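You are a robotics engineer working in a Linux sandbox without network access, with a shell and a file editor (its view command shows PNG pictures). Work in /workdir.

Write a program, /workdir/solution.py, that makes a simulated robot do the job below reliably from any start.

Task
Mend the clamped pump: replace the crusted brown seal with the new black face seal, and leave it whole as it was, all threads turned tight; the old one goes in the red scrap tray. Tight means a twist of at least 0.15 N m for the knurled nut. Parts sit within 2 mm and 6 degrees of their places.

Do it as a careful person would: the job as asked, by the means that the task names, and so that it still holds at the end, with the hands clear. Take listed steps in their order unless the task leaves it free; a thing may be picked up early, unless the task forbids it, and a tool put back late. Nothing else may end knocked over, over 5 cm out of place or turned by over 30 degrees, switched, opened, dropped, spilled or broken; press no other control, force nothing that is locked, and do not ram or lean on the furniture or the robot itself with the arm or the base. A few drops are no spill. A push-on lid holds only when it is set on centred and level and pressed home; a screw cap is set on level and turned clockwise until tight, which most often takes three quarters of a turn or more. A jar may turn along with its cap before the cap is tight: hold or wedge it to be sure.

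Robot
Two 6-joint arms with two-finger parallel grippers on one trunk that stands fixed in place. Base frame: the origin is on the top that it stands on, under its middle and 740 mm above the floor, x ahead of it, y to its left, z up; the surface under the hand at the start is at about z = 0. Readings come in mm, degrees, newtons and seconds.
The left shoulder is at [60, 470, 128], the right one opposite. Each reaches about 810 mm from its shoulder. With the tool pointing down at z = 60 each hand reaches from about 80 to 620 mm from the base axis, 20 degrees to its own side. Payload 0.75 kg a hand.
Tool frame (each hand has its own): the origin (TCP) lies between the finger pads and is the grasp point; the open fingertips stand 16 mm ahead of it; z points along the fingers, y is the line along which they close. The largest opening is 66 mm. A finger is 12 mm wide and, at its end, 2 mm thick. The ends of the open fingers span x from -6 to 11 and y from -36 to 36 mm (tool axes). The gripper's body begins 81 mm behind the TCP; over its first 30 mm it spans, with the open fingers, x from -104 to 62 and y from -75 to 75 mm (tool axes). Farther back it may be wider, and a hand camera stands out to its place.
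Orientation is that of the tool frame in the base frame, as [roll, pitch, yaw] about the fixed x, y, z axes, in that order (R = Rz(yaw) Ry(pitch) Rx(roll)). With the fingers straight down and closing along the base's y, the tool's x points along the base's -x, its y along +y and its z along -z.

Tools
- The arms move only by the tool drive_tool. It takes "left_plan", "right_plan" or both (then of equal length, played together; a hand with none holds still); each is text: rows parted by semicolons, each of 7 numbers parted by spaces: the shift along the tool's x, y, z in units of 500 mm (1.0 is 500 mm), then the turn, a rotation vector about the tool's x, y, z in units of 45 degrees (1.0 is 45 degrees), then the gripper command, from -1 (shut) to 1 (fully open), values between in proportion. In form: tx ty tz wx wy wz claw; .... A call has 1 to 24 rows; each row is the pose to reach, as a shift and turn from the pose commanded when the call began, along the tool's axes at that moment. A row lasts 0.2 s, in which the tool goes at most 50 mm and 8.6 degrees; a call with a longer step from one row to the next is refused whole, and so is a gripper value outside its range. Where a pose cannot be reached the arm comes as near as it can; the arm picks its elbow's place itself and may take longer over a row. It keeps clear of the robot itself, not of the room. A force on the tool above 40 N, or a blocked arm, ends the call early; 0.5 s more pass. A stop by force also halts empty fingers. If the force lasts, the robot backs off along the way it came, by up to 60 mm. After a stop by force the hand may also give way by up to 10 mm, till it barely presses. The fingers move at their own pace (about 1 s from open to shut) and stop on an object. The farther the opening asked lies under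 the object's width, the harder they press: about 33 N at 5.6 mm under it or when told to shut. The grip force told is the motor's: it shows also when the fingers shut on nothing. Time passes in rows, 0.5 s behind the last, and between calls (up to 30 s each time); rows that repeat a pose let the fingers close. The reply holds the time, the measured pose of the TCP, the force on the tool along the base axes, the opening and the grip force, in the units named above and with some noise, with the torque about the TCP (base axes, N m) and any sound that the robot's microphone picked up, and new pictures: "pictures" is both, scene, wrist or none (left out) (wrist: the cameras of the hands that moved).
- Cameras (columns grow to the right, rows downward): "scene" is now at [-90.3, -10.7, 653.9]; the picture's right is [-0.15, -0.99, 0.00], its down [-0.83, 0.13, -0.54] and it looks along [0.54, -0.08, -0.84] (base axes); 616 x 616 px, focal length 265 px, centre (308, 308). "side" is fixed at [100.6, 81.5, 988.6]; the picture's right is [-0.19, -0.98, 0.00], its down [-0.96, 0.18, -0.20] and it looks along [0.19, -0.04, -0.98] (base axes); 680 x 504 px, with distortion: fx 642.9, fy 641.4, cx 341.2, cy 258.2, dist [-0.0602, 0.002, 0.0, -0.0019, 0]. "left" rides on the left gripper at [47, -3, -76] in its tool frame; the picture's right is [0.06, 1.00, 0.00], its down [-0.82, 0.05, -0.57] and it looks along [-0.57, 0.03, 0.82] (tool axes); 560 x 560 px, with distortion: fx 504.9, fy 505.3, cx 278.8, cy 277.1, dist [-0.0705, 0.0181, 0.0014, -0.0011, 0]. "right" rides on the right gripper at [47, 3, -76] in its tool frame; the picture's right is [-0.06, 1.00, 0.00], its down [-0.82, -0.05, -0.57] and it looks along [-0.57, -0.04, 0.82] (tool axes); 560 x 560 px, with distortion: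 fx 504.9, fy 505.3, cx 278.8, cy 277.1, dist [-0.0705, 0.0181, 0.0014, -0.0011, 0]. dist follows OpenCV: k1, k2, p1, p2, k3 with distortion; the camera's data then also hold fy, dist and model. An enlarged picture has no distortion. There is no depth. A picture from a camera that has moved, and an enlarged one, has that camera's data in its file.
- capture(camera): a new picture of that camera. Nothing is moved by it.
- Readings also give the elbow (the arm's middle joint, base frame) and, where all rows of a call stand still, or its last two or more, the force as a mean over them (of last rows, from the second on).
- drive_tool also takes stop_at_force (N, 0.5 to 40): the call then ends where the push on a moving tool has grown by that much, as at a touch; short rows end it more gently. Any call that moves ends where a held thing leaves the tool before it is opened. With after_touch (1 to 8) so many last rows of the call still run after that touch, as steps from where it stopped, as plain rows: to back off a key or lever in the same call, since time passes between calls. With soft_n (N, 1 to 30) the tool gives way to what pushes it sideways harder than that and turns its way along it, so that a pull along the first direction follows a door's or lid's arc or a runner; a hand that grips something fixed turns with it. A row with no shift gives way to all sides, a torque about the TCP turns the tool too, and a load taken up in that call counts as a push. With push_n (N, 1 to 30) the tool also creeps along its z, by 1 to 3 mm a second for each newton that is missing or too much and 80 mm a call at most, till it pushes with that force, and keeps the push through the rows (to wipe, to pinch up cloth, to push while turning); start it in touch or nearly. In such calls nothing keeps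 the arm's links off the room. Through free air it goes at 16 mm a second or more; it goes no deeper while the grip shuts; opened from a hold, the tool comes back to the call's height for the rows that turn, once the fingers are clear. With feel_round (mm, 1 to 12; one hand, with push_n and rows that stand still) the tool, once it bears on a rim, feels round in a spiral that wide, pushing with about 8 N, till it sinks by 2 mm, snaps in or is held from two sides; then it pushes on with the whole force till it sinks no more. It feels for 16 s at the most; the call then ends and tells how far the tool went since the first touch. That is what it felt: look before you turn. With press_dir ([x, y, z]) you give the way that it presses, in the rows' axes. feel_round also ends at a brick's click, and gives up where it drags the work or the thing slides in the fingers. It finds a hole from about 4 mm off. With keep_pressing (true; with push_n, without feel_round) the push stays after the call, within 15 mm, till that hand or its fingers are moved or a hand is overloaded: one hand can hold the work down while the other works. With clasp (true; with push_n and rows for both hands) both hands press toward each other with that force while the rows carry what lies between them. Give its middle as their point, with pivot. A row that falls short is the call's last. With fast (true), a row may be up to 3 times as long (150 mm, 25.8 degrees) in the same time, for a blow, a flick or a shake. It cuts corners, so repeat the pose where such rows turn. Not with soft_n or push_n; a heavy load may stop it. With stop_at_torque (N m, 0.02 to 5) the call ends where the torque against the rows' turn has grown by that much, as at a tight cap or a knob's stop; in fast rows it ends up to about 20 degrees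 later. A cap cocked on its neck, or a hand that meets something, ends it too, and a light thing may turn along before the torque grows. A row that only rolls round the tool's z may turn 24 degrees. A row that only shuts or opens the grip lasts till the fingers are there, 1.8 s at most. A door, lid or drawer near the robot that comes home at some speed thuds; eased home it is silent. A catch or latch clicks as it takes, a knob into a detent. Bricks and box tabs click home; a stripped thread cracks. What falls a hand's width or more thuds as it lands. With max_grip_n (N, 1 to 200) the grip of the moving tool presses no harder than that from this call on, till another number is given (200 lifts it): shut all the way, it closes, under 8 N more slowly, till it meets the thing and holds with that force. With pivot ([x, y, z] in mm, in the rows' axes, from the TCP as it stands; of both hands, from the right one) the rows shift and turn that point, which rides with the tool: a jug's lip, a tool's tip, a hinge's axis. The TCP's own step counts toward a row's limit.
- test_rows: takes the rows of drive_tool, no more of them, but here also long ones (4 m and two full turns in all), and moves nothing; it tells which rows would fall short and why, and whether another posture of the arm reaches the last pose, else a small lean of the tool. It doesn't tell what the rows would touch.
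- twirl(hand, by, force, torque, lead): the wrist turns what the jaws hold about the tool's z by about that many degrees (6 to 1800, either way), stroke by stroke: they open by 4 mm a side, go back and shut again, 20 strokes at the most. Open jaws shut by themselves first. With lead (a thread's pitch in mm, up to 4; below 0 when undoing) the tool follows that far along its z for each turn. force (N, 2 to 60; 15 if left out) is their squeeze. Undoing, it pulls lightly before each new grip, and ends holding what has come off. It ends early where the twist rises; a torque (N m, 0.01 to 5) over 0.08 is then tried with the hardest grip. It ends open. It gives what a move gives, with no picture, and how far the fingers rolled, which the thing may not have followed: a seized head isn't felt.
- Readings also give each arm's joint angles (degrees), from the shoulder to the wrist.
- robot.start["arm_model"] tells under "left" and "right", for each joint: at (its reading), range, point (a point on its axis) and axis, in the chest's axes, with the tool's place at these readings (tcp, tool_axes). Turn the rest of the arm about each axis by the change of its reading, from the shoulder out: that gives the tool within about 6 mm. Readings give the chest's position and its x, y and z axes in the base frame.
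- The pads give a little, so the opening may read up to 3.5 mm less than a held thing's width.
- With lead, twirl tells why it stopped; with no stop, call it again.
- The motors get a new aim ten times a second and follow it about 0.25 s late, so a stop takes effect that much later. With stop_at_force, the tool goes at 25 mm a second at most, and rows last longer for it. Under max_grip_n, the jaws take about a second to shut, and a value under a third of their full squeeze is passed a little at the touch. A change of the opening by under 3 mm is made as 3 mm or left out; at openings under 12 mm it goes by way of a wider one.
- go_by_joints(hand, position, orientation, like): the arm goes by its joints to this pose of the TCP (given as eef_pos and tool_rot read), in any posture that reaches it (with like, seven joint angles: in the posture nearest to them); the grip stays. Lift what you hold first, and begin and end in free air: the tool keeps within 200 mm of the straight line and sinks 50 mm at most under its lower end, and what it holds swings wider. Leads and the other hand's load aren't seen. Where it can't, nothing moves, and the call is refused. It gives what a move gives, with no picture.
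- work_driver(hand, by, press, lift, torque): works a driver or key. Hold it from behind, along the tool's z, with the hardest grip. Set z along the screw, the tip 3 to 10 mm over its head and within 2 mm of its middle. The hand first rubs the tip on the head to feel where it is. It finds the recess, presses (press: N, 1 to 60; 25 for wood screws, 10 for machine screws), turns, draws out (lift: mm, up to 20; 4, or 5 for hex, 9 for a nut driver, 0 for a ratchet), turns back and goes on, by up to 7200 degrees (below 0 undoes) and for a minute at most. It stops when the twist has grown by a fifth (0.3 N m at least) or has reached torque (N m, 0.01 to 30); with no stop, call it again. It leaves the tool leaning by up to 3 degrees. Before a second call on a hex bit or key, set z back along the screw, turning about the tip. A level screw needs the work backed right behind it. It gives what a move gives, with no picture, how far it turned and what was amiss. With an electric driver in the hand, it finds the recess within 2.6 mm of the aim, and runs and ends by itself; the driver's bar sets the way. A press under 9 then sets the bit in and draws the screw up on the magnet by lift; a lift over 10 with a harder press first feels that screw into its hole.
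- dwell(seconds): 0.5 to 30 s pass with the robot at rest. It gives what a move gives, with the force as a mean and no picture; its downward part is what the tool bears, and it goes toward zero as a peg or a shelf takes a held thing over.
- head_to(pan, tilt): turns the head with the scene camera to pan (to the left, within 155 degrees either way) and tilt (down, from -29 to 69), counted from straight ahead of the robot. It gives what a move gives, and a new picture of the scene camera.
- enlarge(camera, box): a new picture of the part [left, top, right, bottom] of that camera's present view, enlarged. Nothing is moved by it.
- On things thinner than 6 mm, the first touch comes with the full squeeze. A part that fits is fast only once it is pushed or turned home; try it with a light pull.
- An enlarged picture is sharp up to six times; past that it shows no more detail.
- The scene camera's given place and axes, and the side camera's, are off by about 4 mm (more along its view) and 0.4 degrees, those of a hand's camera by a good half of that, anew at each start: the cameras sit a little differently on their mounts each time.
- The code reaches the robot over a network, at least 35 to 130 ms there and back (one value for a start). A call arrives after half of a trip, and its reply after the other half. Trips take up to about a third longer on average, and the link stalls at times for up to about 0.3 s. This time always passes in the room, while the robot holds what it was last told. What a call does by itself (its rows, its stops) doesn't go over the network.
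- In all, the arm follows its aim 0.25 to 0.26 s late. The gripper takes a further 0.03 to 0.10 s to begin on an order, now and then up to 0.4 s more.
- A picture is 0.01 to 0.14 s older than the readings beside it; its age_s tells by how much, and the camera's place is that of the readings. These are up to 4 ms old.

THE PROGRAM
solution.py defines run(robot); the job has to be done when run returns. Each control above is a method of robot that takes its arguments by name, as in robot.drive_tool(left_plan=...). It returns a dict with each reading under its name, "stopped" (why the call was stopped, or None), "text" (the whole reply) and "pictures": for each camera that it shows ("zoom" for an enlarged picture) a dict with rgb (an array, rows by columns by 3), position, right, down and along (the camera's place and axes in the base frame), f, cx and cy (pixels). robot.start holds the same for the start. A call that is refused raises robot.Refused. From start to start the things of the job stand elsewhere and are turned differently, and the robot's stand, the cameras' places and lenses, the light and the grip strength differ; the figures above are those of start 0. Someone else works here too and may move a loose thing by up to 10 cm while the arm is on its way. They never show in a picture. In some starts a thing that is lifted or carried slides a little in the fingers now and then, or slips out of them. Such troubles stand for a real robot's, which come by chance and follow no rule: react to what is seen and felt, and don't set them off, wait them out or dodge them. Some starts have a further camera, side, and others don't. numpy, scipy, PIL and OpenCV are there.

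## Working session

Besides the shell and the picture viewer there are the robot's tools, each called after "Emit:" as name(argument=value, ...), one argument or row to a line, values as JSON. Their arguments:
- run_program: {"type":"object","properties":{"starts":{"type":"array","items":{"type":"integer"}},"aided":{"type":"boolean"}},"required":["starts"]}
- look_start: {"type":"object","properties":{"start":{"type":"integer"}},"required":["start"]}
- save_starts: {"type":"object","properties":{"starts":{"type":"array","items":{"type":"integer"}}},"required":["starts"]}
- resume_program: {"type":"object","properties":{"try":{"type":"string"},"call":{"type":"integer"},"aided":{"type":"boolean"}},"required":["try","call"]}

Start 0 reads:
clock: 0.0
left_eef_pos: [321.8, 148.5, 285.9]
left_tool_rot: [179.4, -0.4, 179.9]
left_force: [-0.7, -0.2, 0.1]
left_wrist_torque: [-0.02, 0.01, -0.02]
left_gripper_width: 65.9
left_grasp_force: 0.0
left_joint angles: [50.8, 13.5, 0.0, 61.1, 0.0, 106.2, 50.7]
left_elbow: [141.1, 370.9, 406.2]
right_eef_pos: [272.8, -99.0, 286.2]
right_tool_rot: [-179.5, -0.3, -180.0]
right_force: [-0.3, -0.4, 0.2]
right_wrist_torque: [-0.02, -0.03, 0.01]
right_gripper_width: 65.9
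right_grasp_force: 0.1
right_joint angles: [60.1, 16.7, 0.0, 56.3, 0.1, 107.7, 60.1]
right_elbow: [130.9, -346.1, 398.0]
chest position: [-0.1, -0.2, 128.0]
chest axes: [[1.0, -0.0002, 0.0], [0.0002, 1.0, 0.0], [0.0, 0.0, 1.0]]
head pan, tilt: [-8.8, 57.2]
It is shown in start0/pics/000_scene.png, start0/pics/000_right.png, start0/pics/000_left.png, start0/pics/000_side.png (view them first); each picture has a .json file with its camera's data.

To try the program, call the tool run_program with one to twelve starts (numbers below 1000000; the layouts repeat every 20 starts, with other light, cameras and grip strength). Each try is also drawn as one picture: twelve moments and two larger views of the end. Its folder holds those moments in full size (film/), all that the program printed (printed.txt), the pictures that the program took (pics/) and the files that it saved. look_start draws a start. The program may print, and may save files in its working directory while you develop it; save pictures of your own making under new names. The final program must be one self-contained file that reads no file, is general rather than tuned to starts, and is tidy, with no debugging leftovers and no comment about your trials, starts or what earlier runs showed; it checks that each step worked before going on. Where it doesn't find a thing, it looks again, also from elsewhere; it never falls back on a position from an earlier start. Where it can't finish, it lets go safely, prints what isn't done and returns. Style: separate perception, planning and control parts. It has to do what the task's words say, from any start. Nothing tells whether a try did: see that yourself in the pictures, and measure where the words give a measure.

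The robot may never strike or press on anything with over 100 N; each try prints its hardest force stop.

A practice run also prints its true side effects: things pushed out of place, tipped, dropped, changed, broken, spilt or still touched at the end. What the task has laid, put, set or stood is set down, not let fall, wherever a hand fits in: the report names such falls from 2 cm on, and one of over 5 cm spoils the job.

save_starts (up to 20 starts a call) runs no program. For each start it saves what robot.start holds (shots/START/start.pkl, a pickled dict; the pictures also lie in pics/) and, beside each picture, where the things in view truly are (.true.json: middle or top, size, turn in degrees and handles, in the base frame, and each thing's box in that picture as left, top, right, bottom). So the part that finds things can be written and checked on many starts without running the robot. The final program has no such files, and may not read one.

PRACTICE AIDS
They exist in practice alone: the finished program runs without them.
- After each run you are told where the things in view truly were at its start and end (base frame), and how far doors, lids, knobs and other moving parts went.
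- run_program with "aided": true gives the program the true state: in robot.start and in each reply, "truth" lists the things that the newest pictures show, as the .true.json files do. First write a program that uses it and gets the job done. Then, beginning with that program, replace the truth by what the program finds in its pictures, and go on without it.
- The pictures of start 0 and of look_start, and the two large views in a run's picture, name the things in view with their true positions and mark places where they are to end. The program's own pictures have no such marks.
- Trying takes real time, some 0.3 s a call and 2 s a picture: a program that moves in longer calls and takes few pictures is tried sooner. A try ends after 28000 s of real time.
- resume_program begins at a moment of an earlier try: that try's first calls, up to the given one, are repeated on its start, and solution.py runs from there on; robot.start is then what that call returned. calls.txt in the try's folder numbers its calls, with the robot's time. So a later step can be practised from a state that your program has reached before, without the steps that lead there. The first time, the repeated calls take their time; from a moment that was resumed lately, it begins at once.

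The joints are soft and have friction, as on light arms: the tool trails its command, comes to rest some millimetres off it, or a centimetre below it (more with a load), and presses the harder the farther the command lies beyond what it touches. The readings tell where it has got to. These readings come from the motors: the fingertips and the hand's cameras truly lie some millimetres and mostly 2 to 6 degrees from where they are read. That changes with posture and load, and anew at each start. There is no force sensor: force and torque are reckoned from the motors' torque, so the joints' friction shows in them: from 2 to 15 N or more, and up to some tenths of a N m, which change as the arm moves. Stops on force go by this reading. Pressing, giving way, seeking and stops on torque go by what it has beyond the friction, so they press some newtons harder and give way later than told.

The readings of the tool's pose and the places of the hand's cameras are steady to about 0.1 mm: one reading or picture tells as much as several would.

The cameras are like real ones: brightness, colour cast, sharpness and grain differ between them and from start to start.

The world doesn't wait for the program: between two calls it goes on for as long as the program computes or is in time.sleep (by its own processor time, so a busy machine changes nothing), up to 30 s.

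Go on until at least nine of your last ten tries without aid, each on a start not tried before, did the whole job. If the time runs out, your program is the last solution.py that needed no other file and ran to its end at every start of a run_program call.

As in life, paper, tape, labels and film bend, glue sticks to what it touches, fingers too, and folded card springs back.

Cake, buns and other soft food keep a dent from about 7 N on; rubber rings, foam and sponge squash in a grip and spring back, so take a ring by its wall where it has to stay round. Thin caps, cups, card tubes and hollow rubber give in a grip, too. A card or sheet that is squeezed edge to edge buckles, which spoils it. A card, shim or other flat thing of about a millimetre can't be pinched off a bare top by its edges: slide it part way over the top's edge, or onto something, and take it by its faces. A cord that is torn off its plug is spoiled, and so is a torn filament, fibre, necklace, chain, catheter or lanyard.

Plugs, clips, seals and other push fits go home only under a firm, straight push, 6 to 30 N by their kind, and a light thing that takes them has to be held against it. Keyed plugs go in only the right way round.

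```bash
cd /workdir; ls -laR . | head -50; cat start0/pics/*.json; nproc; free -g
```

```text
.:
total 16
drwxr-xr-x  4 agent agent 4096 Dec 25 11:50 .
drwxr-xr-x 22 root  root  4096 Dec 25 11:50 ..
drwxr-xr-x  2 agent agent 4096 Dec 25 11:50 pics
drwxr-xr-x  3 agent agent 4096 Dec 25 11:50 start0

./pics:
total 8
drwxr-xr-x 2 agent agent 4096 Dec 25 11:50 .
drwxr-xr-x 4 agent agent 4096 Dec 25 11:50 ..

./start0:
total 12
drwxr-xr-x 3 agent agent 4096 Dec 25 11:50 .
drwxr-xr-x 4 agent agent 4096 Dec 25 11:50 ..
drwxr-xr-x 2 agent agent 4096 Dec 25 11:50 pics

./start0/pics:
total 1936
drwxr-xr-x 2 agent agent   4096 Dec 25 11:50 .
drwxr-xr-x 3 agent agent   4096 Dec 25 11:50 ..
-rw-r--r-- 1 agent agent    272 Jan  1  1970 000_left.json
-rw-r--r-- 1 agent agent 444535 Jan  1  1970 000_left.png
-rw-r--r-- 1 agent agent    275 Jan  1  1970 000_right.json
-rw-r--r-- 1 agent agent 471481 Jan  1  1970 000_right.png
-rw-r--r-- 1 agent agent    196 Jan  1  1970 000_scene.json
-rw-r--r-- 1 agent agent 581567 Jan  1  1970 000_scene.png
-rw-r--r-- 1 agent agent    270 Jan  1  1970 000_side.json
-rw-r--r-- 1 agent agent 451097 Jan  1  1970 000_side.png
{"position": [275.0, 145.4, 361.2], "right": [-0.0572, 0.9983, 0.012], "down": [0.8211, 0.0402, 0.5695], "along": [0.568, 0.0424, -0.8219], "f": 504.9, "cx": 278.8, "cy": 277.1, "fy": 505.3, "dist": [-0.0705, 0.0181, 0.0014, -0.0011, 0], "model": "radial", "age_s": 0.132}{"position": [226.0, -95.5, 361.9], "right": [0.0604, 0.9982, -0.0091], "down": [0.8199, -0.0445, 0.5707], "along": [0.5692, -0.042, -0.8211], "f": 504.9, "cx": 278.8, "cy": 277.1, "fy": 505.3, "dist": [-0.0705, 0.0181, 0.0014, -0.0011, 0], "model": "radial", "age_s": 0.133}{"position": [-90.3, -10.7, 653.9], "right": [-0.1534, -0.9882, 0.0], "down": [-0.8303, 0.1289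, -0.5422], "along": [0.5357, -0.0831, -0.8403], "f": 264.9, "cx": 308.0, "cy": 308.0, "age_s": 0.121}{"position": [100.6, 81.5, 988.6], "right": [-0.1861, -0.9825, 0.0], "down": [-0.9632, 0.1824, -0.1973], "along": [0.1939, -0.0367, -0.9803], "f": 642.9, "cx": 341.2, "cy": 258.2, "fy": 641.4, "dist": [-0.0602, 0.002, 0.0, -0.0019, 0], "model": "radial", "age_s": 0.117}2
               total        used        free      shared  buff/cache   available
Mem:               3           0           3           0           0           3
Swap:              0           0           0
```

View /workdir/start0/pics/000_scene.png

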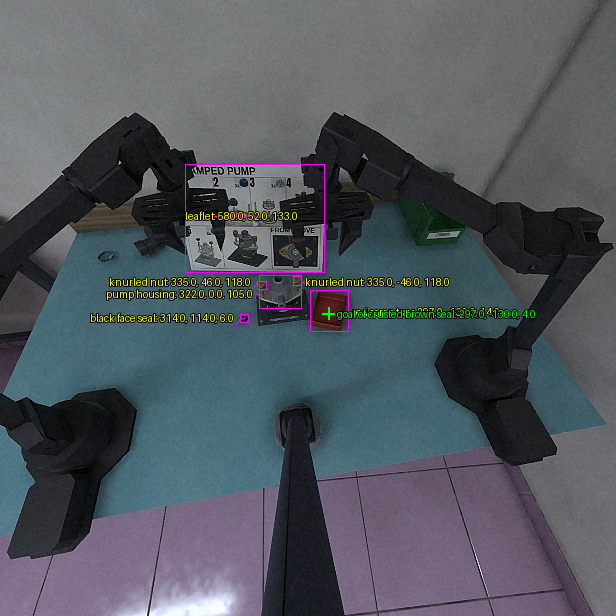

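View /workdir/start0/pics/000_right.png

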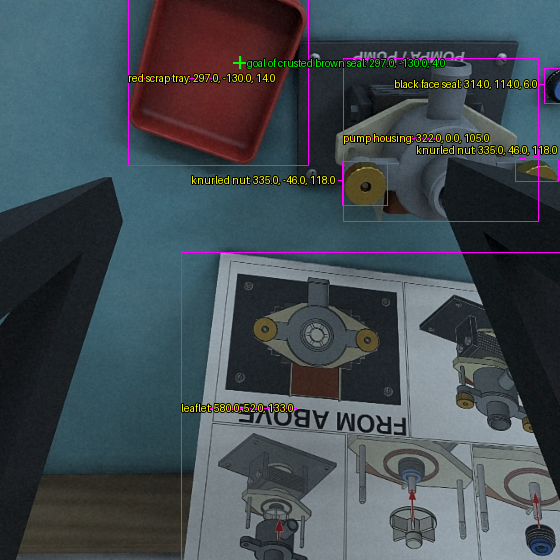

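View /workdir/start0/pics/000_left.png

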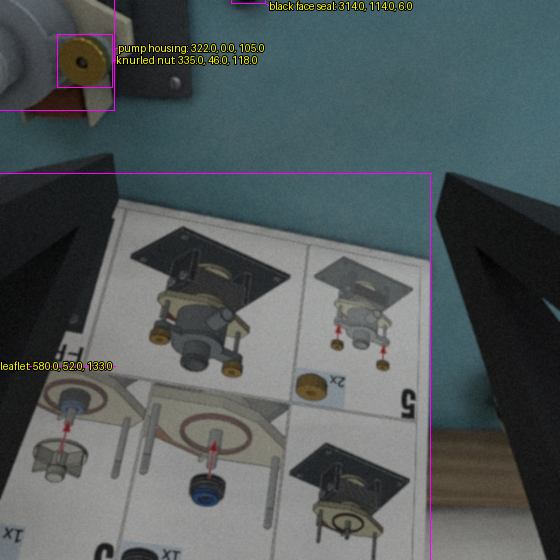

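View /workdir/start0/pics/000_side.png

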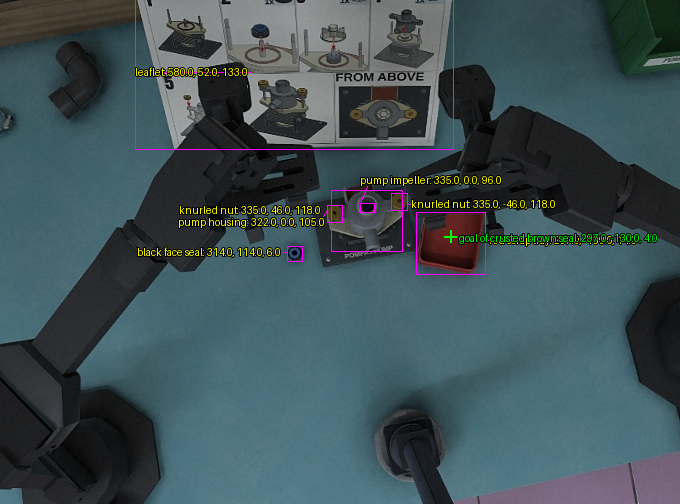

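Emit:
save_starts(
  starts=[0,1,2,3,4,5,6,7,8,9,10,11,12,13,14,15,16,17,18,19],
)

```text
shots/0: start.pkl, pics/000_scene.true.json, pics/000_right.true.json, pics/000_left.true.json, pics/000_side.true.json
shots/1: start.pkl, pics/000_scene.true.json, pics/000_right.true.json, pics/000_left.true.json, pics/000_side.true.json
shots/2: start.pkl, pics/000_scene.true.json, pics/000_right.true.json, pics/000_left.true.json, pics/000_side.true.json
shots/3: start.pkl, pics/000_scene.true.json, pics/000_right.true.json, pics/000_left.true.json, pics/000_side.true.json
shots/4: start.pkl, pics/000_scene.true.json, pics/000_right.true.json, pics/000_left.true.json, pics/000_side.true.json
shots/5: start.pkl, pics/000_scene.true.json, pics/000_right.true.json, pics/000_left.true.json, pics/000_side.true.json
shots/6: start.pkl, pics/000_scene.true.json, pics/000_right.true.json, pics/000_left.true.json, pics/000_side.true.json
shots/7: start.pkl, pics/000_scene.true.json, pics/000_right.true.json, pics/000_left.true.json, pics/000_side.true.json
shots/8: start.pkl, pics/000_scene.true.json, pics/000_right.true.json, pics/000_left.true.json, pics/000_side.true.json
shots/9: start.pkl, pics/000_scene.true.json, pics/000_right.true.json, pics/000_left.true.json, pics/000_side.true.json
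shots/10: start.pkl, pics/000_scene.true.json, pics/000_right.true.json, pics/000_left.true.json, pics/000_side.true.json
shots/11: start.pkl, pics/000_scene.true.json, pics/000_right.true.json, pics/000_left.true.json, pics/000_side.true.json
shots/12: start.pkl, pics/000_scene.true.json, pics/000_right.true.json, pics/000_left.true.json, pics/000_side.true.json
shots/13: start.pkl, pics/000_scene.true.json, pics/000_right.true.json, pics/000_left.true.json, pics/000_side.true.json
shots/14: start.pkl, pics/000_scene.true.json, pics/000_right.true.json, pics/000_left.true.json, pics/000_side.true.json
shots/15: start.pkl, pics/000_scene.true.json, pics/000_right.true.json, pics/000_left.true.json, pics/000_side.true.json
shots/16: start.pkl, pics/000_scene.true.json, pics/000_right.true.json, pics/000_left.true.json, pics/000_side.true.json
shots/17: start.pkl, pics/000_scene.true.json, pics/000_right.true.json, pics/000_left.true.json, pics/000_side.true.json
shots/18: start.pkl, pics/000_scene.true.json, pics/000_right.true.json, pics/000_left.true.json, pics/000_side.true.json
shots/19: start.pkl, pics/000_scene.true.json, pics/000_right.true.json, pics/000_left.true.json, pics/000_side.true.json
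```

```bash
cd /workdir; ls shots/0 shots/0/pics; for f in shots/0/pics/*.true.json; do echo $f; cat $f; echo; done; python3 -c "
import pickle
s=pickle.load(open('shots/0/start.pkl','rb'))
for k,v in s.items():
    if k!='pictures': print(k,repr(v))
for k,v in s['pictures'].items():
    print(k,{a:(b if a!='rgb' else b.shape) for a,b in v.items()})
"; python3 --version; pip list 2>/dev/null
```

```text
shots/0:
pics
start.pkl

shots/0/pics:
000_left.json
000_left.png
000_left.true.json
000_right.json
000_right.png
000_right.true.json
000_scene.json
000_scene.png
000_scene.true.json
000_side.json
000_side.png
000_side.true.json
shots/0/pics/000_left.true.json
{"time_s": 0.0, "things": [{"name": "black face seal", "centre": [314.0, 114.0, 6.0], "size": [22.0, 22.0, 12.0], "yaw": -96.0, "tilt": 0, "foot_top_z": [0.0, 12.0], "box": [231, -11, 265, 3]}, {"name": "pump housing", "centre": [322.0, 0.0, 105.0], "size": [110.0, 82.0, 62.0], "yaw": -90.0, "tilt": 0, "foot_top_z": [74.0, 136.0], "box": [-8, -9, 114, 110]}, {"name": "pump impeller", "centre": [335.0, 0.0, 96.0], "size": [38.0, 38.0, 20.0], "yaw": -90.0, "tilt": 0, "foot_top_z": [86.0, 106.0]}, {"name": "knurled nut", "centre": [335.0, 46.0, 118.0], "size": [22.0, 22.0, 12.0], "yaw": -90.0, "tilt": 0, "foot_top_z": [112.0, 124.0], "box": [57, 34, 112, 87]}, {"name": "knurled nut", "centre": [335.0, -46.0, 118.0], "size": [22.0, 22.0, 12.0], "yaw": -90.0, "tilt": 0, "foot_top_z": [112.0, 124.0]}, {"name": "scrap", "top": [297.0, -130.0, 4.0], "size": [104.0, 84.0], "yaw": 158.0}, {"name": "red scrap tray", "centre": [297.0, -130.0, 14.0], "size": [110.0, 90.0, 28.0], "yaw": 158.0, "tilt": 0, "foot_top_z": [0.0, 28.0]}, {"name": "leaflet", "centre": [580.0, 52.0, 133.0], "size": [420.0, 193.0, 265.0], "yaw": -100.0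, "tilt": 0, "foot_top_z": [0.0, 265.0], "box": [-9, 173, 430, 565]}]}
shots/0/pics/000_right.true.json
{"time_s": 0.0, "things": [{"name": "black face seal", "centre": [314.0, 114.0, 6.0], "size": [22.0, 22.0, 12.0], "yaw": -96.0, "tilt": 0, "foot_top_z": [0.0, 12.0], "box": [544, 68, 564, 103]}, {"name": "pump housing", "centre": [322.0, 0.0, 105.0], "size": [110.0, 82.0, 62.0], "yaw": -90.0, "tilt": 0, "foot_top_z": [74.0, 136.0], "box": [343, 58, 538, 221]}, {"name": "pump impeller", "centre": [335.0, 0.0, 96.0], "size": [38.0, 38.0, 20.0], "yaw": -90.0, "tilt": 0, "foot_top_z": [86.0, 106.0]}, {"name": "knurled nut", "centre": [335.0, 46.0, 118.0], "size": [22.0, 22.0, 12.0], "yaw": -90.0, "tilt": 0, "foot_top_z": [112.0, 124.0], "box": [515, 159, 558, 181]}, {"name": "knurled nut", "centre": [335.0, -46.0, 118.0], "size": [22.0, 22.0, 12.0], "yaw": -90.0, "tilt": 0, "foot_top_z": [112.0, 124.0], "box": [342, 161, 387, 205]}, {"name": "scrap", "top": [297.0, -130.0, 4.0], "size": [104.0, 84.0], "yaw": 158.0}, {"name": "red scrap tray", "centre": [297.0, -130.0, 14.0], "size": [110.0, 90.0, 28.0], "yaw": 158.0, "tilt": 0, "foot_top_z": [0.0, 28.0], "box": [128, -11, 308, 165]}, {"name": "leaflet", "centre": [580.0, 52.0, 133.0], "size": [420.0, 193.0, 265.0], "yaw": -100.0, "tilt": 0, "foot_top_z": [0.0, 265.0], "box": [181, 252, 566, 566]}]}
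shots/0/pics/000_scene.true.json
{"time_s": 0.0, "things": [{"name": "black face seal", "centre": [314.0, 114.0, 6.0], "size": [22.0, 22.0, 12.0], "yaw": -96.0, "tilt": 0, "foot_top_z": [0.0, 12.0], "box": [240, 314, 248, 322]}, {"name": "pump housing", "centre": [322.0, 0.0, 105.0], "size": [110.0, 82.0, 62.0], "yaw": -90.0, "tilt": 0, "foot_top_z": [74.0, 136.0], "box": [259, 275, 301, 308]}, {"name": "pump impeller", "centre": [335.0, 0.0, 96.0], "size": [38.0, 38.0, 20.0], "yaw": -90.0, "tilt": 0, "foot_top_z": [86.0, 106.0]}, {"name": "knurled nut", "centre": [335.0, 46.0, 118.0], "size": [22.0, 22.0, 12.0], "yaw": -90.0, "tilt": 0, "foot_top_z": [112.0, 124.0], "box": [257, 281, 266, 289]}, {"name": "knurled nut", "centre": [335.0, -46.0, 118.0], "size": [22.0, 22.0, 12.0], "yaw": -90.0, "tilt": 0, "foot_top_z": [112.0, 124.0], "box": [293, 276, 301, 285]}, {"name": "scrap", "top": [297.0, -130.0, 4.0], "size": [104.0, 84.0], "yaw": 158.0}, {"name": "red scrap tray", "centre": [297.0, -130.0, 14.0], "size": [110.0, 90.0, 28.0], "yaw": 158.0, "tilt": 0, "foot_top_z": [0.0, 28.0], "box": [310, 290, 348, 331]}, {"name": "leaflet", "centre": [580.0, 52.0, 133.0], "size": [420.0, 193.0, 265.0], "yaw": -100.0, "tilt": 0, "foot_top_z": [0.0, 265.0], "box": [185, 164, 324, 272]}]}
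shots/0/pics/000_side.true.json
{"time_s": 0.0, "things": [{"name": "black face seal", "centre": [314.0, 114.0, 6.0], "size": [22.0, 22.0, 12.0], "yaw": -96.0, "tilt": 0, "foot_top_z": [0.0, 12.0], "box": [287, 246, 302, 261]}, {"name": "pump housing", "centre": [322.0, 0.0, 105.0], "size": [110.0, 82.0, 62.0], "yaw": -90.0, "tilt": 0, "foot_top_z": [74.0, 136.0], "box": [331, 190, 402, 251]}, {"name": "pump impeller", "centre": [335.0, 0.0, 96.0], "size": [38.0, 38.0, 20.0], "yaw": -90.0, "tilt": 0, "foot_top_z": [86.0, 106.0], "box": [360, 203, 374, 212]}, {"name": "knurled nut", "centre": [335.0, 46.0, 118.0], "size": [22.0, 22.0, 12.0], "yaw": -90.0, "tilt": 0, "foot_top_z": [112.0, 124.0], "box": [327, 205, 342, 222]}, {"name": "knurled nut", "centre": [335.0, -46.0, 118.0], "size": [22.0, 22.0, 12.0], "yaw": -90.0, "tilt": 0, "foot_top_z": [112.0, 124.0], "box": [391, 193, 407, 210]}, {"name": "scrap", "top": [297.0, -130.0, 4.0], "size": [104.0, 84.0], "yaw": 158.0}, {"name": "red scrap tray", "centre": [297.0, -130.0, 14.0], "size": [110.0, 90.0, 28.0], "yaw": 158.0, "tilt": 0, "foot_top_z": [0.0, 28.0], "box": [416, 212, 485, 274]}, {"name": "leaflet", "centre": [580.0, 52.0, 133.0], "size": [420.0, 193.0, 265.0], "yaw": -100.0, "tilt": 0, "foot_top_z": [0.0, 265.0], "box": [135, -5, 453, 149]}]}
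stopped None
text 'clock: 0.0\nleft_eef_pos: [321.8, 148.5, 285.9]\nleft_tool_rot: [179.4, -0.4, 179.9]\nleft_force: [-0.7, -0.2, 0.1]\nleft_wrist_torque: [-0.02, 0.01, -0.02]\nleft_gripper_width: 65.9\nleft_grasp_force: 0.0\nleft_joint angles: [50.8, 13.5, 0.0, 61.1, 0.0, 106.2, 50.7]\nleft_elbow: [141.1, 370.9, 406.2]\nright_eef_pos: [272.8, -99.0, 286.2]\nright_tool_rot: [-179.5, -0.3, -180.0]\nright_force: [-0.3, -0.4, 0.2]\nright_wrist_torque: [-0.02, -0.03, 0.01]\nright_gripper_width: 65.9\nright_grasp_force: 0.1\nright_joint angles: [60.1, 16.7, 0.0, 56.3, 0.1, 107.7, 60.1]\nright_elbow: [130.9, -346.1, 398.0]\nchest position: [-0.1, -0.2, 128.0]\nchest axes: [[1.0, -0.0002, 0.0], [0.0002, 1.0, 0.0], [0.0, 0.0, 1.0]]\nhead pan, tilt: [-8.8, 57.2]'
clock 0.0
left_eef_pos [321.8, 148.5, 285.9]
left_tool_rot [179.4, -0.4, 179.9]
left_force [-0.7, -0.2, 0.1]
left_wrist_torque [-0.02, 0.01, -0.02]
left_gripper_width 65.9
left_grasp_force 0.0
left_joint angles [50.8, 13.5, 0.0, 61.1, 0.0, 106.2, 50.7]
left_elbow [141.1, 370.9, 406.2]
right_eef_pos [272.8, -99.0, 286.2]
right_tool_rot [-179.5, -0.3, -180.0]
right_force [-0.3, -0.4, 0.2]
right_wrist_torque [-0.02, -0.03, 0.01]
right_gripper_width 65.9
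right_grasp_force 0.1
right_joint angles [60.1, 16.7, 0.0, 56.3, 0.1, 107.7, 60.1]
right_elbow [130.9, -346.1, 398.0]
chest position [-0.1, -0.2, 128.0]
chest axes [[1.0, -0.0002, 0.0], [0.0002, 1.0, 0.0], [0.0, 0.0, 1.0]]
head pan, tilt [-8.8, 57.2]
arm_model {'left': {'at': [50.84, 13.5, 0.0, 61.1, -0.02, 106.17, 50.67], 'range': [[-175.0, 175.0], [-104.0, 70.0], [0.0, 0.0], [2.0, 178.0], [-175.0, 175.0], [-105.0, 126.0], [-175.0, 175.0]], 'point': [[60.0, 470.0, -48.0], [60.0, 470.0, 0.0], [60.0, 470.0, 0.0], [140.8, 370.8, 277.9], [262.5, 221.3, 331.0], [323.4, 146.5, 357.5], [322.5, 147.7, 252.8]], 'axis': [[0.0, 0.0, -1.0], [0.7754, 0.6315, 0.0], [0.0, 0.0, 0.0], [0.7754, 0.6315, 0.0], [-0.6088, 0.7476, -0.2656], [0.7754, 0.6315, 0.0003], [0.0082, -0.0105, 0.9999]], 'slides': [False, False, False, False, False, False, False], 'tcp': [321.8, 148.7, 157.8], 'tool_axes': [[-1.0, 0.0021, 0.0075], [0.0021, 0.9999, 0.0105], [-0.0074, 0.0105, -0.9999]]}, 'right': {'at': [60.15, 16.7, 0.0, 56.28, 0.05, 107.68, 60.11], 'range': [[-175.0, 175.0], [-104.0, 70.0], [0.0, 0.0], [2.0, 178.0], [-175.0, 175.0], [-105.0, 126.0], [-175.0, 175.0]], 'point': [[60.0, -470.0, -48.0], [60.0, -470.0, 0.0], [60.0, -470.0, 0.0], [131.3, -345.7, 270.3], [226.5, -179.9, 328.8], [274.1, -96.9, 358.1], [273.4, -97.9, 253.3]], 'axis': [[0.0, 0.0, 1.0], [-0.8673, 0.4977, 0.0], [0.0, 0.0, 0.0], [-0.8673, 0.4977, 0.0], [0.476, 0.8294, 0.2926], [-0.8675, 0.4975, 0.0009], [-0.0066, -0.0096, -0.9999]], 'slides': [False, False, False, False, False, False, False], 'tcp': [272.9, -98.9, 158.3], 'tool_axes': [[-1.0, -0.0001, 0.0058], [-0.0002, 1.0, -0.0096], [-0.0058, -0.0096, -0.9999]]}}
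scene {'position': array([-90.3, -10.7, 653.9]), 'right': array([-0.1534, -0.9882,  0.    ]), 'down': array([-0.8303,  0.1289, -0.5422]), 'along': array([ 0.5357, -0.0831, -0.8403]), 'f': 264.9, 'cx': 308.0, 'cy': 308.0, 'age_s': 0.121, 'rgb': (616, 616, 3)}
right {'position': array([226. , -95.5, 361.9]), 'right': array([ 0.0604,  0.9982, -0.0091]), 'down': array([ 0.8199, -0.0445,  0.5707]), 'along': array([ 0.5692, -0.042 , -0.8211]), 'f': 504.9, 'cx': 278.8, 'cy': 277.1, 'fy': 505.3, 'dist': array([-0.0705,  0.0181,  0.0014, -0.0011,  0.    ]), 'model': 'radial', 'age_s': 0.133, 'rgb': (560, 560, 3)}
left {'position': array([275. , 145.4, 361.2]), 'right': array([-0.0572,  0.9983,  0.012 ]), 'down': array([0.8211, 0.0402, 0.5695]), 'along': array([ 0.568 ,  0.0424, -0.8219]), 'f': 504.9, 'cx': 278.8, 'cy': 277.1, 'fy': 505.3, 'dist': array([-0.0705,  0.0181,  0.0014, -0.0011,  0.    ]), 'model': 'radial', 'age_s': 0.132, 'rgb': (560, 560, 3)}
side {'position': array([100.6,  81.5, 988.6]), 'right': array([-0.1861, -0.9825,  0.    ]), 'down': array([-0.9632,  0.1824, -0.1973]), 'along': array([ 0.1939, -0.0367, -0.9803]), 'f': 642.9, 'cx': 341.2, 'cy': 258.2, 'fy': 641.4, 'dist': array([-0.0602,  0.002 ,  0.    , -0.0019,  0.    ]), 'model': 'radial', 'age_s': 0.117, 'rgb': (504, 680, 3)}
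Python 3.13.15
```

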